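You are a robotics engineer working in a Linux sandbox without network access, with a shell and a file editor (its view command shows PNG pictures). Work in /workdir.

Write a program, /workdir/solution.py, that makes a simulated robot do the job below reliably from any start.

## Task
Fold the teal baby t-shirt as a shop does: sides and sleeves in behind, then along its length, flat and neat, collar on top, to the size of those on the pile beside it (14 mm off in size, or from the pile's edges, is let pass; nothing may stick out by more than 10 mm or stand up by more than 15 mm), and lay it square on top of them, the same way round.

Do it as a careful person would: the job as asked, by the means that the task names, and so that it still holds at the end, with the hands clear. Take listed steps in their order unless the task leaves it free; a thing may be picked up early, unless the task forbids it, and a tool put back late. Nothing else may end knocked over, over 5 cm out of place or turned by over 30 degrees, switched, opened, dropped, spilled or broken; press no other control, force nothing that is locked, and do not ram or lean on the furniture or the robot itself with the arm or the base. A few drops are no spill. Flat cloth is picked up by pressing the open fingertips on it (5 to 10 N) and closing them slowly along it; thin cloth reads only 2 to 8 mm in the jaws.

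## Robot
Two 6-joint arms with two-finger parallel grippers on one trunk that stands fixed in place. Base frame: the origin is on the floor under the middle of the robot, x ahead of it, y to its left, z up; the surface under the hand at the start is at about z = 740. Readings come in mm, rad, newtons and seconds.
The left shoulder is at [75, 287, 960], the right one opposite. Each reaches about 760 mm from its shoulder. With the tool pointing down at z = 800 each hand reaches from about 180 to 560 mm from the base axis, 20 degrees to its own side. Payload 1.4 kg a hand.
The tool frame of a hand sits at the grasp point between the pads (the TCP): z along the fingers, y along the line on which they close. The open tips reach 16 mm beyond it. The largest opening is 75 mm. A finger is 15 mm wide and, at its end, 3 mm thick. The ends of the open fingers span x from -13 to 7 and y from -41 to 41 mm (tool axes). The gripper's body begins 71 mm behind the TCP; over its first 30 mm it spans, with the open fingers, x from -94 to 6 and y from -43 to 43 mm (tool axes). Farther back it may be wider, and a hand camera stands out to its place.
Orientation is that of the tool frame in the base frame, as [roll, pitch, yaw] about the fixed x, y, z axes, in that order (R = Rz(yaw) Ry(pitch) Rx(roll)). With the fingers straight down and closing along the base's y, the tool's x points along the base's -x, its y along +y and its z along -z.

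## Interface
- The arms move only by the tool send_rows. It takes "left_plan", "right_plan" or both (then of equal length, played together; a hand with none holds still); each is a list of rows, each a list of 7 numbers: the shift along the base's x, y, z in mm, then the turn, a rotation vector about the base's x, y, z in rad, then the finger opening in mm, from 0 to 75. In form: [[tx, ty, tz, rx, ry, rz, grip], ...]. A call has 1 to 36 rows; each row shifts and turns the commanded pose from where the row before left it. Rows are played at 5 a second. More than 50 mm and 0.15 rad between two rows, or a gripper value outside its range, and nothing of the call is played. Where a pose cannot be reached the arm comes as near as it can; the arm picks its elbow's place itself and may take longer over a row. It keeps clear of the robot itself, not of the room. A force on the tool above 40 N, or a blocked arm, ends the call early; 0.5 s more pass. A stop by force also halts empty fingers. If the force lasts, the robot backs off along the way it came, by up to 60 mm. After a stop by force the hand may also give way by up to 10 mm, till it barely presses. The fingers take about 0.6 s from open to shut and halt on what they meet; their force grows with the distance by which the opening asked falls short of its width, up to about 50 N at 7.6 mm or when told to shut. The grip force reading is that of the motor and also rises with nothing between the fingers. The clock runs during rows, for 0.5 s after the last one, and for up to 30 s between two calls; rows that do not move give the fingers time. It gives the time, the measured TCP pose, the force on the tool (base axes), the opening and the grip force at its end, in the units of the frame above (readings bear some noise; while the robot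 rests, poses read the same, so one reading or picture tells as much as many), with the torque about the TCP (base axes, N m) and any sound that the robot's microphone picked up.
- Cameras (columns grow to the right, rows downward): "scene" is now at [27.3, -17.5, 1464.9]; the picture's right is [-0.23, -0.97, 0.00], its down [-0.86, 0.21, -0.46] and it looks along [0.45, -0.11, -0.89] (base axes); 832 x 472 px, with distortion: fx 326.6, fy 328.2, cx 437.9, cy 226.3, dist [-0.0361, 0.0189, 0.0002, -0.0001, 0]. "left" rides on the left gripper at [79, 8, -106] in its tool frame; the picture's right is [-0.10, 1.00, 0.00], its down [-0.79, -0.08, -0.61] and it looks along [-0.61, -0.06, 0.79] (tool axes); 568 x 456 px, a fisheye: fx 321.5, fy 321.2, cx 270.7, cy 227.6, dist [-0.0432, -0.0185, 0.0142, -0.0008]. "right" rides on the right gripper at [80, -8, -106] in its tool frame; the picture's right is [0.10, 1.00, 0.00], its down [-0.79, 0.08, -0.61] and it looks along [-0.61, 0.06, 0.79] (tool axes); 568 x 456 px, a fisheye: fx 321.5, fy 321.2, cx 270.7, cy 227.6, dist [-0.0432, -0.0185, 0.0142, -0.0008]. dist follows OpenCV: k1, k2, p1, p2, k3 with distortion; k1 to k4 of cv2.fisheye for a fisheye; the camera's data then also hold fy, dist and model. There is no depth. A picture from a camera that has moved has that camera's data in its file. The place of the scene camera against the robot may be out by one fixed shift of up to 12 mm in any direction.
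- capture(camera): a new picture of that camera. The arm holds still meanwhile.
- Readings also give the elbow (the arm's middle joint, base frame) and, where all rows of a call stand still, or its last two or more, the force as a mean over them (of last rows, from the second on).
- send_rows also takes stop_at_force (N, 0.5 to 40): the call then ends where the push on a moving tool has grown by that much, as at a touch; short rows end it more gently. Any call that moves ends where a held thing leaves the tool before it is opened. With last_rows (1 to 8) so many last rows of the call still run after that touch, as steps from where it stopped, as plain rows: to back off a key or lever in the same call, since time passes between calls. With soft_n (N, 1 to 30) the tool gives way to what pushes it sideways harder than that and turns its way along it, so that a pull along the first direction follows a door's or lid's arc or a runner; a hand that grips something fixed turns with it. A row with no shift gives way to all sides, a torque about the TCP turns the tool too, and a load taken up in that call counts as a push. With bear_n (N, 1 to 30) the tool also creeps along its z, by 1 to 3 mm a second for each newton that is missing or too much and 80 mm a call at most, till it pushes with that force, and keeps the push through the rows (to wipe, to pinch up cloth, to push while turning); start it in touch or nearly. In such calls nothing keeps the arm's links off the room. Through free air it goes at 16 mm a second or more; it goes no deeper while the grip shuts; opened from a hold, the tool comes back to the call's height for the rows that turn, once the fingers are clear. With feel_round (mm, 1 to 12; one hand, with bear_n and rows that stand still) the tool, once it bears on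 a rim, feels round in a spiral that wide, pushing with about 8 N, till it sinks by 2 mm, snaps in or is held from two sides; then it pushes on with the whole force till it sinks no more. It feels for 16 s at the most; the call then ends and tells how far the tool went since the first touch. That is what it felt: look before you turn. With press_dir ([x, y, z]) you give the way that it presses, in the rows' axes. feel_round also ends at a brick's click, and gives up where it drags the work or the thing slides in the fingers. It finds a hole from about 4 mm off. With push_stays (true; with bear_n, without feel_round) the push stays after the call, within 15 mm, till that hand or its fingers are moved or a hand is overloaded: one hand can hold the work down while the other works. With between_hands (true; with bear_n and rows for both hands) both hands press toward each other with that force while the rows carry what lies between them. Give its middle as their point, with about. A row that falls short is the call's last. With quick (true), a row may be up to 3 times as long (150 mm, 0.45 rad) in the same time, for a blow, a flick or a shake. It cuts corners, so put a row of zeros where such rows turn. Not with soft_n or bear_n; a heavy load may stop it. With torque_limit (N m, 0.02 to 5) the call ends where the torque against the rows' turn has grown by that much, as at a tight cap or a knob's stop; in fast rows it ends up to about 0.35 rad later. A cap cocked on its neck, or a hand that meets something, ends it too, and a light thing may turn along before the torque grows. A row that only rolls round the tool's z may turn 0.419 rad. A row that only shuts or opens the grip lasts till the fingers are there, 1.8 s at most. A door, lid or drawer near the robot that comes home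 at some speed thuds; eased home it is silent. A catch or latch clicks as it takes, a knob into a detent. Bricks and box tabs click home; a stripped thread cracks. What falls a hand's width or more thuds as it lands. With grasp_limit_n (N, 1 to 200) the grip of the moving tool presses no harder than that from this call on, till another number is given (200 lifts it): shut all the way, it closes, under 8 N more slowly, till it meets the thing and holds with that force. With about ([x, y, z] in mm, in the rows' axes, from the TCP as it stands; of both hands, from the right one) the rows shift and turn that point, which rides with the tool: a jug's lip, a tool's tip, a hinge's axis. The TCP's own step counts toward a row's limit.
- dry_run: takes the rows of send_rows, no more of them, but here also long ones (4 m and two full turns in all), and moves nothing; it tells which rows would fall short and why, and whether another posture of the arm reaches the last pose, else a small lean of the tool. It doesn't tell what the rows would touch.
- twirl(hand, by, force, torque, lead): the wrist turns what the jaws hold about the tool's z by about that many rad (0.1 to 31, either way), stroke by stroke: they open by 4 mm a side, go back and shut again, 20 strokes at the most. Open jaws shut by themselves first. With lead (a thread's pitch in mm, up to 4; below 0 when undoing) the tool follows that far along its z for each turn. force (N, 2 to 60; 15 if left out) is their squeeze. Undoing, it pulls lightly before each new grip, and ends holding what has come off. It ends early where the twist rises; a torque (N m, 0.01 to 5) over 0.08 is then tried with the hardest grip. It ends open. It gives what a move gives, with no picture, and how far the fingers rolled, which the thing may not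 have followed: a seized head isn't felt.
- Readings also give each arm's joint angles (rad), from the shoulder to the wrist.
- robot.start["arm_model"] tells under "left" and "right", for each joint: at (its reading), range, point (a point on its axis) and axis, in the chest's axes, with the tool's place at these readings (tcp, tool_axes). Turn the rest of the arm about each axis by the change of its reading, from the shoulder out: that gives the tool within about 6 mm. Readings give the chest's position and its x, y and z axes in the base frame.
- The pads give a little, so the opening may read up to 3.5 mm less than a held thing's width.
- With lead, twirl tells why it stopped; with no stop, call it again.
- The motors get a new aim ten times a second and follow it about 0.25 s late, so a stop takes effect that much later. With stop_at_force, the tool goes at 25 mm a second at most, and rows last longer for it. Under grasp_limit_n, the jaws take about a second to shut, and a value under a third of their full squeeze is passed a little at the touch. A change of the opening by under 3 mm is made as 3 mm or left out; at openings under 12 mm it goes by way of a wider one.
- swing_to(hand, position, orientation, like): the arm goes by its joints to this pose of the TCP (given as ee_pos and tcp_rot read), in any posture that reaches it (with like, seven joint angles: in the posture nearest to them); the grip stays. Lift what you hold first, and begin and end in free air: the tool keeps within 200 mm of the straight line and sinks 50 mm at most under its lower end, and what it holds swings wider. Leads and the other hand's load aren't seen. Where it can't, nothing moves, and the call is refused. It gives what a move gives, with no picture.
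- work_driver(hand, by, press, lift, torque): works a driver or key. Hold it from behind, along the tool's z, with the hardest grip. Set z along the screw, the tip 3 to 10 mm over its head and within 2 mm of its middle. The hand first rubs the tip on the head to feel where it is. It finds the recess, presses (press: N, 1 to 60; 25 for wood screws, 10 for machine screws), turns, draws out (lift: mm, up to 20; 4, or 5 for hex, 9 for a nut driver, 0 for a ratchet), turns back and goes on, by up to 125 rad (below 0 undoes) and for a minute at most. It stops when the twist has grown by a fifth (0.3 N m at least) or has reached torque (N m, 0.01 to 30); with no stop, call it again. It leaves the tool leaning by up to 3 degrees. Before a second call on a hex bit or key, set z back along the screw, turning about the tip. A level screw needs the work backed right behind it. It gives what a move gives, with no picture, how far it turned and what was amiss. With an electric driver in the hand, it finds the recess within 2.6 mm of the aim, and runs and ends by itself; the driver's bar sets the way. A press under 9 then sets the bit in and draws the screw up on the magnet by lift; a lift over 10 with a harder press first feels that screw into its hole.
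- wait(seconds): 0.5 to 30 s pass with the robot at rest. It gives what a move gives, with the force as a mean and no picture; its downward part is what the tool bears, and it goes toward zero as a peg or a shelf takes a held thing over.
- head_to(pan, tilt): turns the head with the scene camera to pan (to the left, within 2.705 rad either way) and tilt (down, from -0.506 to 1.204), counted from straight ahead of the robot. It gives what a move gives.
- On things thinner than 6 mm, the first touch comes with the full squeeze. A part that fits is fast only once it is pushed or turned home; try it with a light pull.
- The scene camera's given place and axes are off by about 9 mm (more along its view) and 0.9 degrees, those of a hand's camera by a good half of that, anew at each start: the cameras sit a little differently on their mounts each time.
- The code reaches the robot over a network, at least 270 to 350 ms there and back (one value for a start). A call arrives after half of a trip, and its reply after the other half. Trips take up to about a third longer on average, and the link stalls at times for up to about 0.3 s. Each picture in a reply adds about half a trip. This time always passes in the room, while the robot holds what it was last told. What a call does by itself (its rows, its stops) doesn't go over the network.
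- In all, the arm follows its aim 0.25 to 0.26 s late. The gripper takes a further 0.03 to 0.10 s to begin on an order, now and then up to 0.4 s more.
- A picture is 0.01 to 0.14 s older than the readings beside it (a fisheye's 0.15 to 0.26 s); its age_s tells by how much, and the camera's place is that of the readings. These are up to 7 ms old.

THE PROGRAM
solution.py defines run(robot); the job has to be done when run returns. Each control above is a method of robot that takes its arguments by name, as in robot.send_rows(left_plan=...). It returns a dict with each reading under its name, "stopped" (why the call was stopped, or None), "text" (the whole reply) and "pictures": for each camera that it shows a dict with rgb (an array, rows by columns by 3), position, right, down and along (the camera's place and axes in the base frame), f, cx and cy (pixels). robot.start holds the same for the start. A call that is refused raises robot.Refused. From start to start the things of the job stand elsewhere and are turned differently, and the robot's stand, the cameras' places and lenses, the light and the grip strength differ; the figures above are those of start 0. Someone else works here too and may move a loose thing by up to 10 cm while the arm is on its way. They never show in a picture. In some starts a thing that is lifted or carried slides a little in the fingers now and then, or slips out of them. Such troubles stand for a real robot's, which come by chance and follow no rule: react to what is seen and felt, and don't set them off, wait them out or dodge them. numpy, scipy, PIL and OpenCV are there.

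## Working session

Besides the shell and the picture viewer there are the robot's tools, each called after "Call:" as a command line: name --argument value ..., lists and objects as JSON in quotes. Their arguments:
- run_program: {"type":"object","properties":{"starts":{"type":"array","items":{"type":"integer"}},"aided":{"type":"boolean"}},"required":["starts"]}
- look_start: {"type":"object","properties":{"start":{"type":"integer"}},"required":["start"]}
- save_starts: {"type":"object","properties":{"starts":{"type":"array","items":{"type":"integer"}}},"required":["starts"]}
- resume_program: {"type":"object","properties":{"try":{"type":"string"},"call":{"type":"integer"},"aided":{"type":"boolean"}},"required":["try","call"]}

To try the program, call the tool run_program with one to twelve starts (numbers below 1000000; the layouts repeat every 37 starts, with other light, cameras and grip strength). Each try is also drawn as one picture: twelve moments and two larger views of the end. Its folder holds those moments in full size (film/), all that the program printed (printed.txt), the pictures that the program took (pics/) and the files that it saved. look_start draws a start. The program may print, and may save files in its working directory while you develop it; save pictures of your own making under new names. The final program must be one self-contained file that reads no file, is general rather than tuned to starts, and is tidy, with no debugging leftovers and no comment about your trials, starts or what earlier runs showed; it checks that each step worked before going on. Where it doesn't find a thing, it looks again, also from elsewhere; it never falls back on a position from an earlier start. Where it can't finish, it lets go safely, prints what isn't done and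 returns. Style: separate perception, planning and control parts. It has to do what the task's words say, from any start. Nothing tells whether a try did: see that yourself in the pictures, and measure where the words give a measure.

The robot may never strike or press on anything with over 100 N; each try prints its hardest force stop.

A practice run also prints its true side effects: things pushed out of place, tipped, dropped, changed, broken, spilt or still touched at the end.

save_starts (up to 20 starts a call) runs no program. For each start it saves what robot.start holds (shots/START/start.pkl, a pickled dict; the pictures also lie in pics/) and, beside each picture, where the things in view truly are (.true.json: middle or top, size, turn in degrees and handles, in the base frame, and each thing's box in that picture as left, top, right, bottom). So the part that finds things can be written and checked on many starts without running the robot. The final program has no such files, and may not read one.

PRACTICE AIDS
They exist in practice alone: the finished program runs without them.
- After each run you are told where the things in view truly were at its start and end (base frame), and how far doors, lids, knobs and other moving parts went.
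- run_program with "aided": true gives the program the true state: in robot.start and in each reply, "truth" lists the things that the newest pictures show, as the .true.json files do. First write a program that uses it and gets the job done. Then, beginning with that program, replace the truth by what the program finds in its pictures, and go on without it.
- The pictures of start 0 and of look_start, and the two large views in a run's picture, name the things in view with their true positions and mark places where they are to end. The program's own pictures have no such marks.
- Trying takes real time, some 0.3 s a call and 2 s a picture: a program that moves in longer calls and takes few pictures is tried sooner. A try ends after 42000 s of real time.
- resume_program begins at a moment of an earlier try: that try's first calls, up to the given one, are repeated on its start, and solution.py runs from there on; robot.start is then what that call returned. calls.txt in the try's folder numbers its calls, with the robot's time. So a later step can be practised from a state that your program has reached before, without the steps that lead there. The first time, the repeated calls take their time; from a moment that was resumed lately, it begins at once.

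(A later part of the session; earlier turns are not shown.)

```bash
cd /workdir/dev; cat j_job.py
```

```text
# ----------------------------------------------------------------------------------------------------- the job

class Job:
    """frame: where the shirt lies. shape: its outline in that frame when it was last seen whole."""

    def __init__(self, robot):
        self.arms, self.eyes = Arms(robot), Eyes(robot)
        self.frame, self.shape = Frame((0, 0), 0), SHIRT
        self.crease = CREASE.copy()
        self.pile = None
        self.scoops = list(SCOOPS)

    def steps(self):
        return [("finding the shirt", self.survey),
                ("making room for the hands", self.make_room),
                ("folding in the left side", lambda: self.fold_side("left")),
                ("folding in the right side", lambda: self.fold_side("right")),
                ("folding the shirt along its length", self.fold_length),
                ("laying the shirt face up on the pile", self.lay_on_pile),
                ("patting the shirt flat", self.pat_flat),
                ("matching the pile's size and edges", self.inspect)]

    def attempt(self, step):
        for tries_left in (2, 1, 0):
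            try:
                return step()
            except Again as reason:
                DBG.p('AGAIN', reason)  # DEV
                if not tries_left:
                    raise Trouble(reason) from reason
                self.arms.back_off()

    # Looking

    def locate(self):
        """Finds the shirt as it was last left, wherever it now lies."""
        DBG.tag = 'locate'  # DEV
        patch = self.eyes.shirt(4)
        fit = place_shape(self.shape, patch, self.frame.angle)
        DBG.p('locate', self.frame.local(fit.frame.origin), fit.frame.angle / DEG, round(100 * fit.share))  # DEV
        if fit.share < 0.6:
            raise Trouble("the shirt does not lie as it should")
        self.frame, self.shape = fit.frame, fit.frame.local(patch.outline)
        return patch

    def follow(self, unchanged, guess=None, reach=25):
        """Follows the shirt by that part of its rim which has kept its shape, while the arms hide some of it."""
        patch, guess = self.eyes.shirt(4), guess or self.frame
        fit = match(self.shape, patch.rim(unchanged(*guess.local(patch.points).T)), guess, reach, 0.14)
        DBG.p('follow', DBG.tag, self.frame.local(fit.frame.origin), (fit.frame.angle - self.frame.angle) / DEG, round(100 * fit.share))  # DEV
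        self.frame = fit.frame if fit.share > 0.6 else guess
        return patch

    def survey(self):
        """Finds the shirt and the table, and from the hands' pictures of the shirt where the hands really are."""
        arms, eyes = self.arms, self.eyes
        arms.park()
        DBG.tag = 'start'  # DEV
        frame, edges = eyes.flat_shirt()
        arms.room = Room(*edges, arms.room.errors, 30)
        sightings = [eyes.sighting("scene")]
        DBG.tag = 'cal'  # DEV
        for hand in HANDS:
            for lookout in LOOKOUTS:
                path = plan_lookout(arms.room, hand, arms.aim, frame, lookout)
                if path and arms.play({hand: path[1:] + path[-1:] * 2}):
                    sightings.append(eyes.sighting(hand, arms.read(hand)))
            arms.park([hand])
        calibration, share = calibrate(sightings, frame)
        DBG.p('CALIBRATED', len(sightings), round(100 * share), *[e.turns / DEG for e in calibration.errors.values()])  # DEV
        if share < 0.85 or min(sum(s.camera == hand for s in sightings) for hand in HANDS) < 3:
            raise Again("the pictures of the shirt do not agree")
        eyes.calibration = calibration
        DBG.tag = 'start'  # DEV
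        self.frame, edges = eyes.flat_shirt()
        arms.room = Room(*edges, calibration.errors)
        DBG.p('room', edges, self.frame.origin, self.frame.angle / DEG)  # DEV

    # Taking hold

    def grab(self, uv, inward, path, cloth):
        """The pinch at this place on the shirt with which the path can begin."""
        return Grab(self.frame.world(uv), inward, path[0].angles, self.frame.world(self.shape), cloth)

    def take(self, grabs, attempts=3):
        """Each hand pinches, deeper each time, until its jaws read enough cloth."""
        arms, empty = self.arms, grabs
        arms.hover({h: grab.closing()[0] for h, grab in grabs.items()}, 26)
        DBG.tag = 'hover'  # DEV
        if self.eyes.sees_change():
            raise Again("the shirt or the pile has been moved")
        for attempt in range(attempts):
            arms.pinch(empty)
            DBG.pinched(self, empty, attempt)  # DEV
            empty = {h: grab for h, grab in empty.items()
                     if not grab.cloth.holds * (1 - 0.15 * attempt) <= arms.opening(h) < 20}
            if not empty:
                return
            for grab in empty.values():
                grab.bite_deeper()
            arms.move({h: grab.letting_go(arms.aim[h]) for h, grab in empty.items()})
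        raise NoHold("the fingers get no hold of the cloth")

    # Folding

    def make_room(self):
        """A hem close to the robot leaves the hands no room: the shirt is drawn away by its shoulders."""
        arms = self.arms
        self.locate()
        shortfall = hem_too_near(arms.room, self.frame)
        if shortfall > 8:
            arms.press_along(drawing_tracks(self.frame, shortfall), 4)
            arms.park()
            DBG.p('SLID', shortfall)  # DEV
            self.locate()
            if hem_too_near(arms.room, self.frame) > 30:
                raise Again("the shirt does not slide under the fingers")

    def fold_side(self, side):
        arms, k = self.arms, SIDE[side]
        self.locate()

        def other_side(_, v):
            return k * v < 45

        loose, holds = self.crease + [5, 8], side_holds(side, self.shape)
        if not holds:
            return
        paths = arms.plan(side_moves(side, self.frame, holds, loose), 28, 45)
        grabs = {h: self.grab(uv, -k * self.frame.v, paths[h], SINGLE) for h, uv in holds.items()}
        self.take(grabs)
        DBG.tag = 'pinched'  # DEV
        self.follow(other_side)
        arms.carry(arms.plan(side_moves(side, self.frame, holds, loose, arms.aim), 24))
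        DBG.tag = 'held'  # DEV
        before = self.frame
        excess = self.follow(other_side).crease(self.frame, side) - self.crease
        DBG.p('HELD', side, 'wish', self.crease, 'excess', excess, [arms.opening(h) for h in grabs])  # DEV
        arms.play(arms.plan(tightening_moves(side, before, self.frame, excess, {h: arms.aim[h] for h in holds}), 10))
        arms.release(grabs, 22, 22)
        DBG.tag = 'folded'  # DEV
        patch = self.follow(other_side)
        self.shape, crease = self.frame.local(patch.outline), patch.crease(self.frame, side)
        DBG.p('FOLDED', side, crease, 'max', (k * self.shape[:, 1]).max())  # DEV
        if (k * self.shape[:, 1]).max() > 110:
            raise Again("the side has not stayed folded")
        self.crease = np.clip(CREASE - np.nan_to_num(crease - CREASE), CREASE - 6, CREASE + 5)

    def fold_length(self):
        """The hem is lifted, which draws the collar into reach, and laid over to it."""
        arms = self.arms
        patch = self.locate()
        frame = self.frame = match(STRIP, patch.rim(), self.frame, 20, 0.1).frame
        self.shape = frame.local(patch.outline)
        holds = hem_holds(self.shape)
        stances = arms.plan(hem_stances(frame, holds), hover=47)
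        grabs = {h: self.grab(uv, frame.u, stances[h], HEM) for h, uv in holds.items()}
        self.take(grabs)
        holds = {h: frame.local(grab.spot) for h, grab in grabs.items()}
        back = frame.world([HEM.bite, 0])[0] - 255
        arms.carry(arms.plan(hem_lifts(frame, arms.aim, holds, back), 30))
        DBG.tag = 'drawn'  # DEV
        self.follow(lambda u, _: u > 200, Frame(frame.world([-back - 55, 0]), frame.angle), 50)
        self.lay_hem(holds)
        arms.release(grabs, 26, 22)
        self.find_packet()

    def lay_hem(self, holds):
        """Lays the held hem down. If it comes to lie too far to one side, it is lifted and laid once more."""
        arms, leftward = self.arms, 0.7 * HEM_LEFT
        paths = arms.plan(hem_lays(self.frame, arms.aim, holds, leftward), 32, 20)
        arms.carry(paths)
        arms.settle(HANDS)
        DBG.tag = 'hemheld'  # DEV
        lies = self.eyes.held_hem(self.frame.angle, {h: arms.reached(h).tip for h in HANDS})
        DBG.p('HEM', lies)  # DEV
        if lies is None or abs(lies - HEM_LEFT) < 5 or min(map(arms.opening, HANDS)) < 0.5:
            return
        arms.play({h: path[-2:int(0.55 * len(path)):-1] for h, path in paths.items()})
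        leftward += np.clip(HEM_LEFT - lies, -13, 13)
        arms.carry(arms.plan(hem_lays(self.frame, arms.aim, holds, leftward), 32, 20), no_return=0)
        arms.settle(HANDS)
        DBG.tag = 'hemagain'; DBG.p('HEM2', self.eyes.held_hem(self.frame.angle, {h: arms.reached(h).tip for h in HANDS}))  # DEV

    # Stacking

    def find_packet(self):
        """Finds the folded shirt on the table, and checks its size."""
        DBG.tag = 'packet'  # DEV
        self.frame, self.shape = self.eyes.packet(0, self.frame.angle)
        size = np.ptp(self.shape, axis=0)
        DBG.p('PACKET', self.frame.origin, self.frame.angle / DEG, size)  # DEV
        if size[0] > 320:
            raise Again("the hem has not stayed folded over")
        if abs(size - PILE_SIZE).max() > 35:
            raise Trouble("the shirt has not come out at the size of the pile")

    def bring_alongside(self):
        """Slides the folded shirt until it lies square beside the pile."""
        arms, hand, goal = self.arms, "left", beside(self.pile)
        for slack in (1, 1.5, 2):
            DBG.p('ASTRAY', goal.local(self.frame.origin), (self.frame.angle - goal.angle) / DEG)  # DEV
            if (abs(goal.local(self.frame.origin)) < slack * np.array([4, 12])).all() \
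                    and abs(goal.angle - self.frame.angle) < slack * 3 * DEG:
                return
            arms.press_along({hand: sliding_track(self.frame, goal)}, 4)
            arms.park([hand])
            DBG.tag = 'slid'  # DEV
            self.frame, self.shape = self.eyes.packet(0, goal.angle, self.shape)
        DBG.p('ASTRAY', goal.local(self.frame.origin), (self.frame.angle - goal.angle) / DEG)  # DEV
        if np.linalg.norm(goal.local(self.frame.origin)) > 30:
            raise Again("the folded shirt does not slide under the fingers")

    def lay_on_pile(self):
        arms, hand, scoop = self.arms, "left", self.scoops[0]
        DBG.tag = 'pile'  # DEV
        self.pile = self.eyes.pile()
        DBG.p('PILE', self.pile.origin, self.pile.angle / DEG)  # DEV
        self.find_packet()
        self.bring_alongside()
        path = plan_roll(arms.room, arms.aim, self.frame, self.shape, self.pile, scoop)
        DBG.spare(arms.room, {hand: path}); DBG.p('ROLL', len(path), *[np.round((path[k].angles - [self.pile.angle, 0, 0]) / DEG) for k in (0, len(path) // 2, int(.66 * len(path)), -1)], np.ptp(self.shape[abs(self.shape[:, 0] - BALANCE) < 30, 1]))  # DEV
        grab = self.grab(side_hold(self.shape, scoop), self.frame.v, path, scoop.cloth)
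        try:
            self.take({hand: grab}, attempts=1)
            self.roll({hand: grab}, path)
        except NoHold:
            self.scoops = self.scoops[1:] or self.scoops
            raise
        self.square_up(hand, scoop)
        arms.release({hand: grab}, 30, scoop.depth + 8)

    def roll(self, grabs, path):
        """Lifts the held edge, and goes on over the pile only if no layer has dropped out of the jaws."""
        arms, (hand,), lifted = self.arms, grabs, int(0.3 * len(path))
        before = arms.opening(hand)
        arms.carry({hand: [arms.aim[hand]] + path[1:lifted + 1]})
        DBG.p('LIFTED', before, arms.opening(hand))  # DEV
        if arms.opening(hand) < min(0.7 * before, 4.5):
            arms.move({hand: path[lifted:0:-1] + [path[0].moved(6 * UP)]})
            arms.release(grabs, 30, 30)
            raise NoHold("a layer of the shirt slips out of the fingers")
        arms.carry({hand: path[lifted:]})

    def square_up(self, hand, scoop):
        arms, goal = self.arms, Frame(self.pile.world(HELD_GOAL.origin), self.pile.angle + HELD_GOAL.angle)
        for moves_left in (2, 1, 0):
            DBG.tag = 'flipheld'  # DEV
            lying = self.eyes.held_on_pile(goal, arms.aim[hand].tip, scoop.depth)
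            DBG.p('HOLDING', lying.origin, lying.angle / DEG, goal.local(arms.aim[hand].tip), arms.opening(hand))  # DEV
            if not moves_left or (abs(lying.origin[0]) < 5 and lying.origin[1] > -3.5 and lying.angle > -4 * DEG):
                return
            arms.carry(arms.plan({hand: squaring_move(arms.aim[hand], goal, lying)}, 12))

    def pat_flat(self):
        arms, hand = self.arms, "left"
        DBG.tag = 'laid'  # DEV
        lying, _ = self.eyes.packet(PILE_TOP, self.pile.angle)
        DBG.p('LAID', self.pile.local(lying.origin), (lying.angle - self.pile.angle) / DEG, np.ptp(_, axis=0))  # DEV
        if np.linalg.norm(self.pile.local(lying.origin)) > 50:
            raise Trouble("the shirt does not lie on the pile")
        for uv in PATS:
            spot = at_height(lying.world(uv), PILE_TOP + 11)
            arms.press_along({hand: pressing_track(spot, lying.angle, opening=40)}, 6)

    def inspect(self):
        arms, hand = self.arms, "left"
        path = arms.plan({hand: overview_move(arms.aim[hand], self.pile)})[hand]
        arms.move({hand: path[1:] + path[-1:] * 2})
        DBG.tag = 'top'  # DEV
        outline = self.eyes.from_above(hand, arms.read(hand), self.pile)
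        arms.park([hand])
        low, high = outline.min(0), outline.max(0)
        size, edges = high - low, abs(np.array([high, -low]) - PILE_SIZE / 2).max()
        DBG.p('FINAL', low, high); DBG.look(self, 'laid')  # DEV
        print(f"The shirt measures {size[0]:.0f} by {size[1]:.0f} mm and is within {edges:.0f} mm of the pile's edges.")
        if max(edges, abs(size - PILE_SIZE).max()) > TOLERANCE:
            raise Trouble(f"it lies on the pile, but more than {TOLERANCE:.0f} mm off")


def run(robot):
    DBG.begin(robot)  # DEV
    job = Job(robot)
    steps = job.steps()
    for done, (_, step) in enumerate(steps):
        try:
            job.attempt(step)
        except Exception as reason:
            import traceback; DBG.p('GIVE UP', reason, '' if isinstance(reason, Trouble) else traceback.format_exc())  # DEV
            job.arms.back_off()
            print(f"Not done: {', '.join(name for name, _ in steps[done:])} ({reason}).")
            return
    print("The shirt is folded and lies on the pile.")
```

```bash
cd /workdir/dev; cat b_see.py; cat cam.py lib.py s12.py; cat z_dbg.py
```

```text
# -------------------------------------------------------------------------------------------------- perception

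def mirrored(half):
    half = np.array(half, float)
    return np.vstack([half, half[::-1] * [1, -1]])


SHIRT = mirrored([(0, 134.5), (206, 134.5), (191, 173), (260, 216), (267, 214), (301, 158), (345.5, 56), (355, 45),
                  (344, 22), (342, 8)])
STRIP = mirrored([(0, 78), (336, 78), (346, 54), (354, 45), (345, 22)])
FOLDED = mirrored([(-90, 0), (-86, 62), (-64, 70), (-19, 78), (51, 81), (68, 74), (74, 52), (82, 44), (75, 25)])
PILE_SIZE = np.array([178.0, 163.0])
TABLE_AREA = (100, -420), (880, 650)
HEAD_POSES = (0.2, 1.05), (0.55, 1.0), (-0.2, 1.0)


class View:
    """A picture and the camera that took it."""

    def __init__(self, picture):
        self.rgb = cv2.GaussianBlur(picture["rgb"].astype(np.float32), (0, 0), 0.6)
        self.place = np.array(picture["position"], float)
        self.axes = np.array([picture[name] for name in ("right", "down", "along")], float)
        self.lens = picture

    def pixels(self, points):
        x, y, z = np.moveaxis((np.asarray(points, float) - self.place) @ self.axes.T, -1, 0)
        k = self.lens["dist"]
        if self.lens["model"] == "fisheye":
            radius = np.maximum(np.hypot(x, y), 1e-9)
            angle = np.arctan2(radius, z)
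            scale = angle * np.polyval([k[3], k[2], k[1], k[0], 1], angle ** 2) / radius
            u, v = x * scale, y * scale
        else:
            a, b = x / np.maximum(z, 1.0), y / np.maximum(z, 1.0)
            square = a * a + b * b
            scale = np.polyval([k[4], k[1], k[0], 1], square)
            u = a * scale + 2 * k[2] * a * b + k[3] * (square + 2 * a * a)
            v = b * scale + 2 * k[3] * a * b + k[2] * (square + 2 * b * b)
        return np.stack([self.lens["cx"] + self.lens["f"] * u, self.lens["cy"] + self.lens["fy"] * v], -1)

    def fingertip_offset(self, pose):
        """A hand camera sits a little off its stated place: the fingertips in its picture tell how far, or None."""
        def seen(points):
            return self.pixels(pose.tcp + np.array(points, float) @ pose.axes.T)

        stencil = np.zeros(self.rgb.shape[:2], np.float32)
        for margin, weight in ((3.0, -1.0), (0.0, 1.0)):
            for side in (1, -1):
                wedge = [(6, -margin, 11 + 2 * margin), (6, 2.5 + margin, 11 + 2 * margin),
                         (6, 10 + margin, -11), (-2, -margin, -8)]
                corners = seen([(x, side * (pose.grip / 2 + y), z) for x, y, z in wedge])
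                cv2.fillPoly(stencil, [np.round(corners * 16).astype(np.int32)], weight, shift=4)
        left, top, wide, tall = cv2.boundingRect((stencil != 0).astype(np.uint8))
        slack = 26
        window = self.rgb[top - slack:top + tall + slack, left - slack:left + wide + slack]
        plain = ~is_teal(window)
        dark = plain & (window[..., 0] < np.percentile(window[..., 0][plain], [10, 90]).mean())
        score = cv2.matchTemplate(dark.astype(np.float32), stencil[top:top + tall, left:left + wide], cv2.TM_CCORR)
        _, best, _, shift = cv2.minMaxLoc(cv2.GaussianBlur(score, (0, 0), 1.0))
        if best < 0.45 * (stencil > 0).sum():
            return None
        return (slack - np.array(shift)) * np.linalg.norm(pose.tip - self.place) / self.lens["f"]


def tealness(rgb):
    return (rgb[..., 1] - rgb[..., 0]) / (rgb[..., 1] + rgb[..., 0] + 8)


def warmth(rgb):
    return (rgb[..., 0] - rgb[..., 2]) / (rgb[..., 0] + rgb[..., 2] + 8)


def is_teal(rgb):
    return (tealness(rgb) > 0.1) & (warmth(rgb) < -0.05)


def is_yellow(rgb):
    green = (2 * rgb[..., 1] - rgb[..., 0] - rgb[..., 2]) / (rgb.sum(-1) + 12)
    return (green > 0.055) & (warmth(rgb) > 0.2)


class Patch:
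    """A coloured thing seen from above: the outline of its largest piece, and the points and outward normals of
    all its rim that is its own and not that of an arm in front of it. face_up: a print shows on it."""

    def __init__(self, outline, points, normals, face_up):
        self.outline, self.points, self.normals, self.face_up = outline, points, normals, face_up
        self.centre = centroid(outline)

    def rim(self, keep=slice(None)):
        return self.points[keep], self.normals[keep]

    def box(self, angle):
        """The frame of the smallest box around it, headed as near to this angle as may be."""
        middle, _, degrees = cv2.minAreaRect(self.outline.astype(np.float32))
        return Frame(middle, angle + wrapped(4 * (degrees * DEG - angle)) / 4)

    def crease(self, frame, side):
        """How far one side's edge lies from the shirt's middle, near the hem and near the shoulder (nan if hidden)."""
        u, v = (frame.local(self.points) * [1, SIDE[side]]).T
        on_edge = (SIDE[side] * self.normals @ frame.v > 0.9) & (v > 40)
        stretches = [v[on_edge & (low < u) & (u < high)] for low, high in ((8, 100), (235, 325))]
        return np.array([np.median(found) if len(found) > 10 else np.nan for found in stretches])


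def outward(outline):
    return unit(np.roll(outline, -4, 0) - np.roll(outline, 4, 0))[:, ::-1] * [-1, 1]


def centroid(polygon):
    moments = cv2.moments(polygon.astype(np.float32))
    return np.array([moments["m10"], moments["m01"]]) / moments["m00"]


class TopView:
    """The level plane at one height, redrawn from a view at a pixel a millimetre."""

    def __init__(self, view, low, high, height):
        self.low = np.round(low)
        x, y = np.meshgrid(np.arange(self.low[0], high[0]), np.arange(self.low[1], high[1]))
        where = view.pixels(np.dstack([x, y, np.full_like(x, TABLE_Z + height)])).astype(np.float32)
        self.rgb = cv2.remap(view.rgb, where, None, cv2.INTER_LINEAR)

    def colour(self, points):
        where = (np.asarray(points) - self.low).astype(np.float32)
        return cv2.remap(self.rgb, where.reshape(1, -1, 2), None, cv2.INTER_LINEAR).reshape(where.shape[:-1] + (3,))

    def patch(self, is_colour):
        mask = cv2.morphologyEx(is_colour(self.rgb).astype(np.uint8), cv2.MORPH_OPEN, np.ones((3, 3), np.uint8))
        contours = cv2.findContours(mask, cv2.RETR_EXTERNAL, cv2.CHAIN_APPROX_NONE)[0]
        contours, pieces = sorted(contours, key=cv2.contourArea, reverse=True), []
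        for contour in contours:
            if cv2.contourArea(contour) > (300 if pieces else 1500):
                points = gaussian_filter1d(contour[:, 0] + self.low, 1.5, axis=0, mode="wrap")
                normals = outward(points)
                pieces.append((points + 0.5 * normals, normals))
        if not pieces:
            return None
        points, normals = map(np.vstack, zip(*pieces))
        beyond = self.colour(points + 5.5 * normals)
        wood = ((warmth(beyond) > max(0.55 * np.percentile(warmth(beyond), 80), 0.08))
                & (beyond[:, 0] > 0.5 * np.percentile(beyond[:, 0], 80)))
        own = minimum_filter1d(wood, 7, mode="wrap")
        enclosed = cv2.drawContours(np.zeros_like(mask), contours, 0, 1, cv2.FILLED) > mask
        return Patch(pieces[0][0], points[own], normals[own], (warmth(self.rgb[enclosed]) > 0.15).sum() > 1000)


Fit = namedtuple("Fit", "frame share scale")


def distance_map(shape):
    """A function that tells how far points lie outside a polygon."""
    low = np.floor(shape.min(0)) - 100
    inside = np.zeros((2 * np.ptp(shape, axis=0) + 400).astype(int)[::-1], np.uint8)
    cv2.fillPoly(inside, [np.round((shape - low) * 32).astype(np.int32)], 1, shift=4)
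    depth = cv2.distanceTransform(1 - inside, cv2.DIST_L2, 5) - cv2.distanceTransform(inside, cv2.DIST_L2, 5)
    depth = cv2.GaussianBlur(depth.astype(float) / 2, (0, 0), 1.5)

    def outside(uv, order=1):
        return map_coordinates(depth, np.moveaxis(2 * (uv - low), -1, 0)[::-1], order=order, mode="nearest")

    return outside


def match(shape, rim, guess, reach, turn, scale=0.0):
    """The frame in which a polygon best fits a rim, near a guess, and the share of the rim that then fits."""
    if len(rim[0]) < 30:
        return Fit(guess, 0.0, 1.0)
    outside = distance_map(shape)
    every = max(len(rim[0]) // 120, 1)
    points, normals = rim[0][::every], rim[1][::every]
    probes = guess.local(np.vstack([points + 3 * normals, points - 3 * normals]))
    wanted, pivot = np.repeat([3.0, -3.0], len(points)), probes.mean(0)

    def misfit(x, order):
        x = np.atleast_2d(x)[:, None]
        d = (probes - pivot) * (1 + x[..., 3:4])
        cos, sin = np.cos(x[..., 2]), np.sin(x[..., 2])
        turned = np.stack([cos * d[..., 0] - sin * d[..., 1], sin * d[..., 0] + cos * d[..., 1]], -1)
        return outside(pivot + x[..., :2] + turned, order) - wanted

    steps = np.arange(-(reach // 5), reach // 5 + 1) * 5.0
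    turns = np.arange(-(turn // 0.07), turn // 0.07 + 1) * 0.07
    tries = np.stack(np.meshgrid(steps, steps, turns, [0.0]), -1).reshape(-1, 4)
    doubt = np.array([reach, reach, turn, max(scale, 1e-5)]) / 4
    costs = np.minimum(misfit(tries, 0) ** 2, 64).mean(1) + 0.1 * ((tries / doubt) ** 2).sum(1)
    x = least_squares(lambda x: np.append(misfit(x, 1)[0], x / doubt), tries[np.argmin(costs)],
                      bounds=(-5 * doubt, 5 * doubt), loss="soft_l1", f_scale=2.0, x_scale=doubt, max_nfev=25).x
    frame = Frame((0, 0), guess.angle - x[2])
    frame.origin = guess.world(pivot) - frame.world(pivot + x[:2])
    return Fit(frame, float((abs(misfit(x, 1)) < 4).mean()), 1 + x[3])


def table_edges(top, middle):
    """The table's far and right edges: where the wood's colour ends, beyond the things that lie on it."""
    wood = np.where(is_teal(top.rgb) | is_yellow(top.rgb), np.nan, warmth(top.rgb))
    column, row = np.round(middle - top.low).astype(int)

    def drop(lines):
        profile = np.ma.median(np.ma.masked_invalid(lines), axis=0).filled(np.nanmedian(lines))
        return int(np.argmin(gaussian_filter1d(profile, 4, order=1)))

    far = column + drop(wood[max(row - 150, 0):row + 300:6, column:])
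    right = row - drop(wood[row::-1, max(far - 260, 0):far - 20:6].T)
    return top.low[0] + far, top.low[1] + right


Sighting = namedtuple("Sighting", "camera view pose")  # pose: as the hand that bears the camera reads it

# How far things may be off: an arm's joints, and a camera's place and axes (along and about its own axes).
JOINT_DOUBT = np.array([0.6, 0.7, 1.0, 3.5, 2.5, 2.5]) * DEG
MOUNT_DOUBT = {"scene": np.array([10, 10, 12, DEG, DEG, DEG]),
               **dict.fromkeys(HANDS, np.array([4, 4, 6, 0.5 * DEG, 0.5 * DEG, 0.4 * DEG]))}


class Calibration:
    """Where the arms and the cameras really are. It is made from 36 numbers, each in units of its doubt."""

    def __init__(self, x=np.zeros(36)):
        self.mounts = {camera: doubt * x[6 * k:6 * k + 6] for k, (camera, doubt) in enumerate(MOUNT_DOUBT.items())}
        self.errors = {}
        for hand, y in zip(HANDS, x[18:].reshape(2, 9)):
            # An arm reads its place best with the fingers down, straight ahead of its shoulder; there it only sags.
            ahead, turns = SHOULDER[hand] + [405, 0, -100], JOINT_DOUBT * y[:6]
            astray = turned_joints(hand, ahead[None], FINGERS_DOWN[None], turns)[0][0] - ahead
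            self.errors[hand] = ArmError(hand, turns, [3, 0, -4] + 2.5 * y[6:] - astray)

    def cameras(self, camera, sightings):
        """The real places and axes of one camera in some of its pictures."""
        places, axes = np.array([s.view.place for s in sightings]), np.array([s.view.axes for s in sightings])
        places = places + self.mounts[camera][:3] @ axes
        axes = Rotation.from_rotvec(-self.mounts[camera][3:]).as_matrix() @ axes
        if camera not in HANDS:
            return places, axes
        tips, tools = np.array([s.pose.tip for s in sightings]), np.array([s.pose.axes for s in sightings])
        real_tips, real_tools = self.errors[camera].real(tips, tools)
        turns = real_tools @ tools.swapaxes(1, 2)
        return real_tips + np.einsum("nij,nj->ni", turns, places - tips), axes @ turns.swapaxes(1, 2)

    def view(self, sighting):
        view = copy(sighting.view)
        (view.place,), (view.axes,) = self.cameras(sighting.camera, [sighting])
        return view


def rim_rays(view, centre):
    """The lines of sight to the flat shirt's rim in the camera's axes, and how much each is to be trusted."""
    patch = TopView(view, centre - 340, centre + 340, 2).patch(is_teal)
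    points = np.array([at_height(xy, 2) for xy in patch.points[::6]] if patch else []).reshape(-1, 3)
    pixels = view.pixels(points)
    rays = points[((pixels > 6) & (pixels < np.array(view.rgb.shape[1::-1]) - 7)).all(1)] - view.place
    return unit(rays) @ view.axes.T, 1 / (1 + (rays ** 2).sum(1) / abs(rays[:, 2]) / 250)


def fingertip_misfit(calibration, hand, sightings, offsets):
    """A hand camera's mount must agree with where it sees the fingertips."""
    if not offsets:
        return np.zeros(2)
    tip = sightings[0].view.axes @ (sightings[0].pose.tip - sightings[0].view.place)
    shift = calibration.mounts[hand][:3] + np.cross(calibration.mounts[hand][3:], tip)
    return (shift[:2] - tip[:2] / tip[2] * shift[2] - np.median(offsets, 0)) / 0.7


def calibrate(sightings, guess):
    """The calibration under which all pictures show the flat shirt in one place, and the share of its rim that fits."""
    groups = {camera: [s for s in sightings if s.camera == camera] for camera in MOUNT_DOUBT}
    rims = {camera: [rim_rays(s.view, guess.world([175, 0])) for s in group] for camera, group in groups.items()}
    weights = np.concatenate([weight for rim in rims.values() for _, weight in rim])
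    offsets = {h: [o for o in (s.view.fingertip_offset(s.pose) for s in groups[h]) if o is not None] for h in HANDS}
    outside = distance_map(SHIRT)

    def unpack(x):
        return Calibration(x[3:]), Frame(guess.origin + 20 * x[:2], guess.angle + 2 * DEG * x[2])

    def misfit(calibration, frame):
        points = []
        for camera, group in groups.items():
            for place, axes, (rays, _) in zip(*calibration.cameras(camera, group), rims[camera]):
                rays = rays @ axes
                points.append(place + rays * (TABLE_Z + 2 - place[2]) / rays[:, 2:])
        return outside(frame.local(np.vstack(points)))

    def residuals(x, blur):
        calibration, frame = unpack(x)
        off = misfit(calibration, frame) * weights / blur
        return np.concatenate([x, np.sign(off) * np.sqrt(np.log1p(off ** 2))]
                              + [fingertip_misfit(calibration, h, groups[h], offsets[h]) for h in HANDS])

    x = np.zeros(39)
    for blur in (12, 4, 1):
        x = least_squares(residuals, x, args=(blur,), max_nfev=15, ftol=1e-3).x
    return Calibration(x[3:]), float((abs(misfit(*unpack(x))) < 4).mean())


class Eyes:
    """Takes the pictures and finds the shirt and the pile in them."""

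    def __init__(self, robot):
        self.robot, self.calibration, self.last_seen = robot, Calibration(), {}
        robot.head_to(pan=HEAD_POSES[0][0], tilt=HEAD_POSES[0][1])

    def sighting(self, camera, pose=None):
        return Sighting(camera, View(DBG.snap(self.robot, camera)["pictures"][camera]), pose)  # DEV
        return Sighting(camera, View(self.robot.capture(camera=camera)["pictures"][camera]), pose)

    def scene(self):
        return self.calibration.view(self.sighting("scene"))

    def find(self, is_colour, height, name):
        """The scene picture and the patch of this colour in it. The head turns elsewhere if the thing isn't there."""
        for pan, tilt in HEAD_POSES[1:] + HEAD_POSES[:1]:
            view = self.scene()
            patch = TopView(view, *TABLE_AREA, height).patch(is_colour)
            if patch:
                self.last_seen[is_colour] = patch.outline, height
                return view, patch
            self.robot.head_to(pan=pan, tilt=tilt)
        raise Trouble(f"the {name} is not to be seen")

    def sees_change(self):
        """Whether what the arms leave in sight of a thing's rim is off from where it was last seen."""
        view = self.scene()
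        for is_colour, (outline, height) in self.last_seen.items():
            patch = TopView(view, *TABLE_AREA, height).patch(is_colour)
            if patch and len(patch.points) >= 100:
                DBG.p('unmoved', is_colour.__name__, round(100 * (abs(distance_map(outline)(patch.points)) < 7).mean()), len(patch.points))  # DEV
                if (abs(distance_map(outline)(patch.points)) < 7).mean() < 0.6:
                    return True
        return False

    def shirt(self, height):
        return self.find(is_teal, height, "teal shirt")[1]

    def flat_shirt(self):
        """The frame of the shirt as it lies open, and the table's edges."""
        view, patch = self.find(is_teal, 2, "teal shirt")
        fit = match(SHIRT, patch.rim(), Frame(patch.centre - centroid(SHIRT), 0), 30, 0.6, 0.2)
        if fit.share < 0.7:
            raise Trouble("the shirt does not lie flat and open")
        return fit.frame, table_edges(TopView(view, *TABLE_AREA, 0), patch.centre)

    def held_hem(self, angle, tips):
        """How far to the left of the other half the hem lies while the hands hold it, or None if that isn't seen.
        The side edges tell: by how far they run outside the hands, and by how they spread toward them."""
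        patch, outside, spread = self.shirt(12), {}, 0.0
        frame = Frame(patch.centre, angle)
        u, v = (frame.local(patch.points) - [frame.local(patch.outline)[:, 0].min() + 130, 0]).T
        for hand, k in SIDE.items():
            edge = (k * patch.normals @ frame.v > 0.85) & (k * v > 45) & (-100 < u) & (u < 0)
            if edge.sum() < 40:
                return None
            slant, end = theilslopes(k * v[edge], u[edge])[:2]
            outside[hand], spread = end - k * frame.local(tips[hand])[1], spread + slant
        DBG.p('hem edges', outside["left"], outside["right"], 150 * spread)  # DEV
        return 3 + 0.55 * (outside["right"] - outside["left"]) + 55 * spread

    def packet(self, support, angle, shape=None):
        """The folded shirt's frame and outline. It is thick, most of all at its fold: where its rim faces the camera,
        that is seen near its foot, elsewhere near its top. shape: its known outline, in case some of it is hidden."""
        view, patch = self.find(is_teal, support + 8, "teal shirt")
        if patch.face_up != (support > 0):
            raise Trouble("the shirt lies the wrong way up")
        rough = patch.box(angle)

        def corrected(points, normals):
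            rays = (points - view.place[:2]) / (view.place[2] - TABLE_Z - support)
            rise = np.interp(rough.local(points)[:, :1], (-80, 80), (18, 4))
            return points - rays * np.where(dot(normals, rays) > 0, rise, -3)

        patch.outline = corrected(patch.outline, outward(patch.outline))
        frame = patch.box(angle)
        if shape is not None and len(patch.points) < 0.9 * len(patch.outline):
            rim = corrected(*patch.rim()), patch.normals
            return match(shape, rim, Frame(frame.origin, angle), 40, 0.2).frame, shape
        return frame, frame.local(patch.outline)

    def held_on_pile(self, pile, hold, depth):
        """How the shirt lies in the pile's frame while a hand holds it, so deep in from its left edge.
        That is told by the edges that face the camera, and by the hand."""
        outline = pile.local(self.shirt(PILE_TOP + 8).outline)
        u, v = (outline - centroid(outline)).T
        near, right = outline[(u < 0) & (abs(v) < 45)], outline[(v < 0) & (abs(u + 10) < 50)]
        turn = np.arctan(theilslopes(*right.T[::-1])[0] - theilslopes(*near.T)[0]) / 2 + 2 * DEG
        u, v = Frame((0, 0), turn).local(outline).T
        left = Frame((0, 0), turn).local(pile.local(hold))[1] + depth - 4
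        middle = np.percentile(u, [4, 99]).mean(), (np.percentile(v, 6) + left) / 2
        return Frame(Frame((0, 0), turn).world(middle), turn)

    def from_above(self, hand, pose, pile):
        """The shirt's outline in the pile's frame, as the camera of a hand that stands over it sees it."""
        view = self.calibration.view(self.sighting(hand, pose))
        DBG.top(view, pile)  # DEV
        patch = TopView(view, pile.origin - 180, pile.origin + 180, PILE_TOP + 8).patch(is_teal)
        return pile.local((patch or self.shirt(PILE_TOP + 8)).outline)

    def pile(self):
        outline = self.find(is_yellow, PILE_TOP - 8, "pile")[1].outline
        return match(FOLDED, (outline, outward(outline)), Frame(centroid(outline), 0), 10, 0.8).frame


def place_shape(shape, patch, angle):
    """Fits a shape to a patch that is seen whole, wherever it lies."""
    return match(shape, patch.rim(), Frame(patch.centre - Frame((0, 0), angle).world(centroid(shape)), angle), 25, 0.3)
import numpy as np, cv2, pickle, json
def project(p,P):
    P=np.asarray(P,float)
    d=P-np.asarray(p['position'])
    x=d@np.asarray(p['right']);y=d@np.asarray(p['down']);z=d@np.asarray(p['along'])
    k=p['dist']
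    if p['model']=='fisheye':
        r=np.hypot(x,y);th=np.arctan2(r,z);t2=th*th
        s=th*(1+t2*(k[0]+t2*(k[1]+t2*(k[2]+t2*k[3]))))/np.maximum(r,1e-9)
        u,v=x*s,y*s
    else:
        z=np.maximum(z,1e-6);a,b=x/z,y/z;r2=a*a+b*b
        s=1+r2*(k[0]+r2*(k[1]+r2*k[4]))
        u=a*s+2*k[2]*a*b+k[3]*(r2+2*a*a);v=b*s+k[2]*(r2+2*b*b)+2*k[3]*a*b
    return np.stack([p['cx']+p['f']*u,p['cy']+p['fy']*v],-1)
def ortho(p,z=742,x0=100,x1=800,y0=-350,y1=650,res=1.0):
    xs=np.arange(x1,x0,-res);ys=np.arange(y1,y0,-res)
    X,Y=np.meshgrid(xs,ys,indexing='ij')
    uv=project(p,np.stack([X,Y,np.full_like(X,z)],-1)).astype(np.float32)
    return cv2.remap(p['rgb'],uv[...,0],uv[...,1],cv2.INTER_CUBIC)
def load(path):
    p=json.load(open(path.replace('.png','.json')));p['rgb']=cv2.imread(path)[...,::-1].copy();return p
def start(i): return pickle.load(open(f'/workdir/shots/{i}/start.pkl','rb'))
def save(n,im): cv2.imwrite(n,np.ascontiguousarray(im[...,::-1]))
import os
for f in ('a_geom.py','b_see.py','c_kin.py'): exec(open('/workdir/dev/'+f).read())
from show import *
LAY={int(k):v for k,v in json.load(open('/workdir/dev/layouts.json')).items()}
np.set_printoptions(precision=1,suppress=True,linewidth=200)
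def rpose(r,h):
    ax=Rotation.from_euler('xyz',r[h+'_tcp_rot']).as_matrix();return Pose(r[h+'_ee_pos']+ax@TIP,tool_angles(ax),r[h+'_opening'])
def tv_im(tv,polys=(),pts=()):
    im=np.ascontiguousarray(gam(tv.rgb.clip(0,255)))
    for p,c in polys: cv2.polylines(im,[np.round((p-tv.low)*16).astype(np.int32)],True,c,1,cv2.LINE_AA,4)
    for p,c in pts:
        for q in np.atleast_2d(p): cv2.circle(im,tuple(int(v) for v in np.round(q-tv.low)),1,c,-1)
    return np.ascontiguousarray(im.transpose(1,0,2)[::-1,::-1])
"""top views by the left hand's camera, in the true pile frame"""
from s4 import *
run=sys.argv[1];size=int(sys.argv[2]);ims=[];w=115
for d in sorted(glob.glob(f'/workdir/runs/{run}_start*/topview.pkl')):
    s=int(d.split('start')[1].split('/')[0]);place,axes,o,a=pickle.load(open(d,'rb'));x=L(snaps(run,s,'top')[-1]);v=View(x['pic']);v.place,v.axes=place,axes
    P=Frame(o,a);g=np.linspace(w,-w,size);U,V=np.meshgrid(g,g,indexing='ij');xy=P.world(np.dstack([U,V]))
    px=v.pixels(np.dstack([xy,np.full_like(U,797)])).astype(np.float32);rgb=cv2.remap(x['pic']['rgb'],px,None,cv2.INTER_LINEAR)
    m=cv2.morphologyEx(is_teal(cv2.GaussianBlur(rgb.astype(np.float32),(0,0),1)).astype(np.uint8),cv2.MORPH_OPEN,np.ones((5,5),np.uint8))>0
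    im=np.ascontiguousarray(gam(rgb));q=(w-np.array([(81.5,89),(-81.5,89),(-81.5,-89),(81.5,-89)]))*size/(2*w)
    cv2.polylines(im,[np.round(q*16).astype(np.int32)],True,(255,255,0),1,cv2.LINE_AA,4)
    if m.any(): print(s,'u %.0f %.0f v %.0f %.0f  W %.0f'%(U[m].min(),U[m].max(),V[m].min(),V[m].max(),np.ptp(V[m])))
    ims.append(lab(im,str(s)))
n=1400//size
mosaic([ims[k:k+n] for k in range(0,len(ims),n)])


class Dbg:
    def __init__(s):
        s.f = open('log.txt', 'w'); s.t0 = time.time(); s.n = 0; s.arms = None; s.tag = ''; s.calls = 0
    def p(s, *a):
        print(*[np.round(x, 1) if isinstance(x, (np.ndarray, float)) else x for x in a], file=s.f, flush=True)
    def begin(s, robot):
        if 'VARY' in globals(): VARY(robot)
    def call(s, arms, paths, options):
        r = arms.reading
        out = '  t%.1f w%.0f n%d %s' % (r['time_s'], time.time() - s.t0, max(map(len, paths.values())), ','.join(options)[:4])
        for h in paths:
            m = arms.real(h, arms.read(h)); a = arms.aim[h]
            out += ' |%s tip %s err %s r%s F %s op %.1f' % (h[0], m.tip.round(0), (m.tip - a.tip).round(1), (turn_between(a.axes, m.axes) / DEG).round(0), np.round(r[h + '_force']), arms.opening(h))
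        stop = r['stopped'] or ''
        print(out.replace('. ', ' ').replace('.]', ']').replace('  ', ' '), 'touch' if 'as much as was asked' in stop else stop and 'STOP ' + stop, file=s.f, flush=True)
        extra = [l for l in r['text'].split('\n') if 'reach' in l]
        if extra: s.p('   REACH', str(extra)[:300])
    def spare(s, room, paths):
        a = room.spare({h: (np.array([q.tip for q in p]), np.array([q.angles for q in p])) for h, p in paths.items()})
        i, j = np.unravel_index(a.argmin(), a.shape)
        names = [h[0] + n for h in paths for n in ('Reach', 'Furn', 'Table', 'Body', 'Fold')] + ['AA', 'AA', 'HH']
        if a.min() < 1: s.p('   SPARE', round(a.min()), names[i], '%d/%d' % (j, a.shape[1]), s.tag)
        return paths
    def snap(s, robot, cam):
        import pickle
        r = robot.capture(camera=cam); s.n += 1
        with open('snap_%02d_%s_%s.pkl' % (s.n, s.tag, cam), 'wb') as f:
            pickle.dump(dict(pic=r['pictures'][cam], truth=r.get('truth'), reading={k: v for k, v in (s.arms.reading if s.arms else {}).items() if k not in ('pictures', 'text', 'truth')}), f)
        t = {x['name'].split()[x['name'].startswith('folded')]: x for x in r.get('truth') or []}
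        s.last = t.get('teal')
        if cam == 'scene' and 'teal' in t and 'yellow' in t:
            s.p('   TRUE', s.tag, str([t['teal'].get(k) for k in ('centre', 'top_z', 'neck')]).replace('.0', ''), 'pile', str(t['yellow']['centre'][:2] + [t['yellow']['yaw'] + 90]).replace('.0', ''))
        return r
    def look(s, job, tag, cam='scene'):
        s.tag = tag; s.snap(job.arms.robot, cam)
    def pinched(s, job, grabs, attempt):
        for h, g in grabs.items():
            s.p('PINCH', h, attempt, job.arms.opening(h), 'yaw', round(g.yaw / DEG), 'lean', round(g.lean / DEG), 'tilt', round(g.tilt / DEG), 'open', g.opening, 'z', job.arms.real(h, job.arms.read(h)).tip[2] - TABLE_Z)
            if job.arms.opening(h) < g.cloth.holds or g.cloth.bite > 30: s.look(job, 'shut', h)
    def top(s, v, P):
        import pickle
        pickle.dump((v.place, v.axes, P.origin, P.angle), open('topview.pkl', 'wb'))


DBG = Dbg()
```

```bash
cd /workdir; ls runs/038_start225 runs/038_start225/pics | tr '\n' ' '; echo; cat runs/038_start225/calls.txt | cut -c1-140 | tail -90; cat runs/038_start225/printed.txt; nproc
```

```text
runs/038_start225: calls.txt film film.png pics printed.txt solution.py  runs/038_start225/pics: 000_left.json 000_left.png 000_right.json 000_right.png 000_scene.json 000_scene.png 003_scene.json 003_scene.png 004_scene.json 004_scene.png 006_left.json 006_left.png 009_left.json 009_left.png 011_left.json 011_left.png 014_left.json 014_left.png 016_left.json 016_left.png 019_left.json 019_left.png 021_left.json 021_left.png 025_right.json 025_right.png 028_right.json 028_right.png 030_right.json 030_right.png 033_right.json 033_right.png 035_right.json 035_right.png 038_right.json 038_right.png 040_right.json 040_right.png 043_scene.json 043_scene.png 044_scene.json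 044_scene.png 050_scene.json 050_scene.png 051_scene.json 051_scene.png 054_scene.json 054_scene.png 061_scene.json 061_scene.png 064_scene.json 064_scene.png 068_scene.json 068_scene.png 069_scene.json 069_scene.png 072_scene.json 072_scene.png 084_scene.json 084_scene.png 087_scene.json 087_scene.png 090_scene.json 090_scene.png 091_scene.json 091_scene.png 093_scene.json 093_scene.png 100_scene.json 100_scene.png 103_scene.json 103_scene.png 105_scene.json 105_scene.png 106_scene.json 106_scene.png 107_scene.json 107_scene.png 113_scene.json 113_scene.png 115_scene.json 115_scene.png 122_scene.json 122_scene.png 124_scene.json 124_scene.png 126_scene.json 126_scene.png 148_left.json 148_left.png 
38 75.2 s send_rows
39 76.5 s send_rows
40 80.1 s send_rows
41 80.5 s capture
42 81.4 s capture
43 86.7 s send_rows
44 87.0 s capture
45 89.1 s send_rows
46 93.6 s send_rows
47 96.0 s send_rows
48 99.1 s send_rows
49 99.4 s capture
50 104.7 s send_rows
51 105.1 s capture
52 107.1 s send_rows
53 113.1 s send_rows
54 113.4 s capture
55 114.2 s capture
56 120.4 s send_rows
57 120.8 s capture
58 122.8 s send_rows
59 127.6 s send_rows
60 131.1 s send_rows
61 134.2 s send_rows
62 135.7 s send_rows
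63 137.4 s send_rows
64 141.1 s send_rows
65 144.2 s send_rows
66 144.6 s capture
67 153.2 s send_rows
68 153.5 s capture
69 155.8 s send_rows
70 161.3 s send_rows
71 161.7 s capture
72 162.5 s capture
73 168.5 s send_rows
74 168.8 s capture
75 170.9 s send_rows
76 174.1 s send_rows
77 176.8 s send_rows
78 179.8 s send_rows
79 181.9 s send_rows
80 182.2 s capture
81 186.3 s send_rows
82 187.5 s send_rows
83 187.9 s capture
84 195.0 s send_rows
85 195.4 s capture
86 196.1 s capture
87 196.8 s capture
88 201.3 s send_rows
89 206.6 s send_rows
90 207.8 s send_rows
91 210.8 s send_rows
92 211.2 s capture
93 215.0 s send_rows
94 215.3 s capture
95 217.6 s send_rows
96 221.3 s send_rows
97 225.2 s send_rows
98 227.5 s send_rows
99 231.2 s send_rows
100 231.5 s capture
101 233.9 s send_rows
102 234.2 s capture
103 239.0 s send_rows
104 239.4 s capture
105 242.5 s send_rows
106 244.9 s send_rows
107 246.2 s send_rows
108 248.4 s send_rows
109 250.8 s send_rows
110 252.1 s send_rows
111 254.3 s send_rows
112 256.8 s send_rows
113 258.0 s send_rows
114 260.2 s send_rows
115 262.6 s send_rows
116 263.9 s send_rows
117 265.8 s send_rows
118 268.2 s send_rows
119 269.5 s send_rows
120 271.4 s send_rows
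121 273.9 s send_rows
122 275.2 s send_rows
123 277.5 s send_rows
124 277.8 s capture
125 280.1 s send_rows
126 281.5 s send_rows
127 282.9 s send_rows
The shirt measures 186 by 175 mm and is within 15 mm of the pile's edges.
Not done: matching the pile's size and edges (it lies on the pile, but more than 14 mm off).
2
```

```bash
cd /workdir/dev; cat a_geom.py | head -120; cat s4.py | head -40; cat show.py; cat ../runs/038_start225/pics/148_left.json | head -c 900
```

```text
"""Folds a baby t-shirt as a shop does and lays it on the pile beside it.

The shirt lies face down with its collar away from the robot. The hands first look at it to learn where they really
are. They fold in one side, then the other, and bring the hem over to the collar. The left hand slides the folded shirt
beside the pile, scoops up its right edge and rolls it over onto the pile, which turns it face up. It then draws the
shirt square, pats it flat and looks at the result from above.
Lengths are in mm, angles in rad.
"""
import time  # DEV
from collections import namedtuple
from copy import copy

import cv2
import numpy as np
from scipy.ndimage import gaussian_filter1d, map_coordinates, minimum_filter1d
from scipy.optimize import least_squares
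from scipy.spatial.transform import Rotation
from scipy.stats import theilslopes

# ---------------------------------------------------------------------------------------------------- geometry

HANDS = ("left", "right")
SIDE = {"left": 1.0, "right": -1.0}
UP = np.array([0.0, 0.0, 1.0])
TABLE_Z = 740.0
PILE_TOP = 40.0
TIP = np.array([2.0, 0.0, 16.0])
DEG = np.pi / 180
FINGERS_DOWN = np.diag([-1.0, 1.0, -1.0])


class Trouble(Exception):
    """The job cannot go on."""


class Again(Trouble):
    """A step did not work, but may be begun anew."""


class NoHold(Again):
    """The jaws have not got, or not kept, all the cloth that they should."""


def other(hand):
    return "right" if hand == "left" else "left"


def unit(v):
    return np.asarray(v, float) / np.maximum(np.linalg.norm(v, axis=-1, keepdims=True), 1e-9)


def dot(a, b):
    return (a * b).sum(-1, keepdims=True)


def level(xy):
    return np.array([xy[0], xy[1], 0.0])


def heading(angle):
    return np.array([np.cos(angle), np.sin(angle)])


def wrapped(angle):
    return (angle + np.pi) % (2 * np.pi) - np.pi


def closing_line(angles):
    return heading(angles[0] + np.pi / 2)


def at_height(xy, height):
    return np.array([xy[0], xy[1], TABLE_Z + height])


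def tool_axes(angles):
    """angles: yaw, lean, tilt. Fingers down, leant forward about the closing line, tilted left, then turned."""
    turns = np.asarray(angles, float)[..., [1, 2, 0]] * [-1, 1, 1]
    return Rotation.from_euler("yxz", turns).as_matrix() @ FINGERS_DOWN


def tool_angles(axes):
    return Rotation.from_matrix(axes @ FINGERS_DOWN).as_euler("yxz")[[2, 0, 1]] * [1, -1, 1]


def turn_between(a, b):
    return Rotation.from_matrix(b @ a.T).as_rotvec()


class Frame:
    """A place and heading on the table: u runs toward the collar, v to the left."""

    def __init__(self, origin, angle):
        self.origin, self.angle = np.array(origin[:2], float), float(angle)
        self.u, self.v = heading(angle), heading(angle + np.pi / 2)

    def turned(self, uv):
        uv = np.asarray(uv, float)
        return uv[..., :1] * self.u + uv[..., 1:2] * self.v

    def world(self, uv):
        return self.origin + self.turned(uv)

    def local(self, xy):
        d = np.asarray(xy, float)[..., :2] - self.origin
        return np.stack([d @ self.u, d @ self.v], -1)


class Pose:
    """The point between the fingertips, the tool's angles and the opening."""

    def __init__(self, tip, angles, grip):
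        self.tip, self.angles, self.grip = np.array(tip, float), np.array(angles, float), float(grip)
        self.axes = tool_axes(self.angles)

    @property
    def tcp(self):
        return self.tip - self.axes @ TIP

    def moved(self, shift=(0, 0, 0), grip=None):
"""overlay views in the true pile frame"""
from s2 import *
import functools
@functools.lru_cache(None)
def camshift(run,s):
    x=L(snaps(run,s,'pile')[0]);y=yellow(x)
    o=TopView(View(x['pic']),*TABLE_AREA,PILE_TOP-8).patch(is_yellow).outline
    F=match(FOLDED,(o,outward(o)),Frame(centroid(o),0),10,0.8).frame
    return F.origin-y['centre'][:2],F.angle-(y['yaw']+90)*DEG
def pframe(x):
    y=yellow(x);return Frame(y['centre'][:2],(y['yaw']+90)*DEG)
def ov(f,size=260,w=120,z=796,off=(0,0)):
    run=f.split('runs/')[1][:3];s=int(f.split('start')[1].split('/')[0]);x=L(f);t=teal(x)
    try: P=pframe(x)
    except Exception: l=LAY[s%37];P=Frame(l['pile'],l['pang'])
    P=Frame(P.world(off),P.angle)
    d,a=camshift(run,s);Q=Frame(P.origin+d,P.angle)
    im=pv(f,size,w,z,Q)
    def px(uv): uv=np.atleast_2d(uv);return np.stack([(w-uv[:,1]),(w-uv[:,0])],-1)*size/(2*w)
    cv2.polylines(im,[np.round(px([(89,81.5),(89,-81.5),(-89,-81.5),(-89,81.5)])*16).astype(np.int32)],True,(255,255,0),1,cv2.LINE_AA,4)
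    if t:
        for key,c in (('corners',(255,0,0)),('own_corners',(0,0,255)),('neck',(255,255,255)),('centre',(0,0,0))):
            for q in px(P.local(np.atleast_2d(t[key])[:,:2])): cv2.circle(im,tuple(int(v) for v in q),2,c,-1)
    return im
def nums(f):
    x=L(f);t=teal(x);P=pframe(x)
    return 'c %s neck %s corners %s top %d'%(P.local(t['centre'][:2]).round(),P.local(t['neck'][:2]).round(),str(P.local(np.array(t['corners'])[:,:2]).round().tolist()).replace('.0',''),t['top_z'])
if __name__=='__main__':
    run=sys.argv[1];size=int(sys.argv[2]);rows=[]
    for s in map(int,sys.argv[3:]):
        laid=snaps(run,s,'laid');rows.append([ov(f,size) for f in laid[:5]])
        for f in laid: print(s,nums(f))
    mosaic(rows)
"""show.py RUN PATTERN [starts] : mosaics of snapshots"""
import sys,glob
from cam import *
def snaps(run,s,pat): return sorted(glob.glob(f'/workdir/runs/{run}_start{s}/snap_*{pat}*.pkl'))
def L(f): return pickle.load(open(f,'rb'))
def teal(x):
    for t in x.get('truth') or []:
        if 'teal' in t['name']: return t
def gam(im,g=.75): return (255*(im/255.)**g).astype(np.uint8)
def lab(im,t):
    im=np.ascontiguousarray(im);cv2.putText(im,t,(3,14),0,.5,(255,255,255),1,cv2.LINE_AA);return im
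def top(f,w=300,h=420,res=1.2,c=None,z=745):
    x=L(f);c=c if c is not None else teal(x)['centre']
    return lab(gam(ortho(x['pic'],z,c[0]-h/2-10,c[0]+h/2-10,c[1]-w/2,c[1]+w/2,res)),f.split('start',1)[1].replace('/snap','')[:-10])
def hand(f,crop=(90,400,110,470),s=1):
    im=L(f)['pic']['rgb'][::-1,::-1][crop[0]:crop[1],crop[2]:crop[3]]
    return lab(gam(cv2.resize(im,None,fx=s,fy=s,interpolation=cv2.INTER_AREA)),f.split('start',1)[1].replace('/snap','')[:-4])
def mosaic(rows,name='/workdir/dev/m.png'):
    H=[max(i.shape[0] for i in r) for r in rows if r];rows=[r for r in rows if r];W=max(sum(i.shape[1] for i in r) for r in rows)
    M=np.zeros((sum(H),W,3),np.uint8);y=0
    for r,h in zip(rows,H):
        x=0
        for i in r: M[y:y+i.shape[0],x:x+i.shape[1]]=i;x+=i.shape[1]
        y+=h
    save(name,M)
def near(f,c=None,r=80,size=256):
    x=L(f);t=teal(x);c=np.array(c if c is not None else t['centre'],float);px=project(x['pic'],c[None])[0].astype(int)
    im=np.pad(x['pic']['rgb'],((r,r),(r,r),(0,0)))[px[1]:px[1]+2*r,px[0]:px[0]+2*r]
    if 'scene' not in f: im=im[::-1,::-1]
    return lab(gam(cv2.resize(im,(size,size),interpolation=cv2.INTER_CUBIC)),f.split('start',1)[1].replace('/snap','')[:-4]+(' %d'%t['top_z'] if t else ''))
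{"position": [274.3, 355.4, 1094.0], "right": [0.155, 0.9876, -0.0249], "down": [0.7831, -0.1074, 0.6126], "along": [0.6022, -0.1145, -0.79], "f": 321.5, "cx": 270.7, "cy": 227.6, "fy": 321.2, "dist": [-0.0432, -0.0185, 0.0142, -0.0008], "model": "fisheye", "age_s": 0.178}
```

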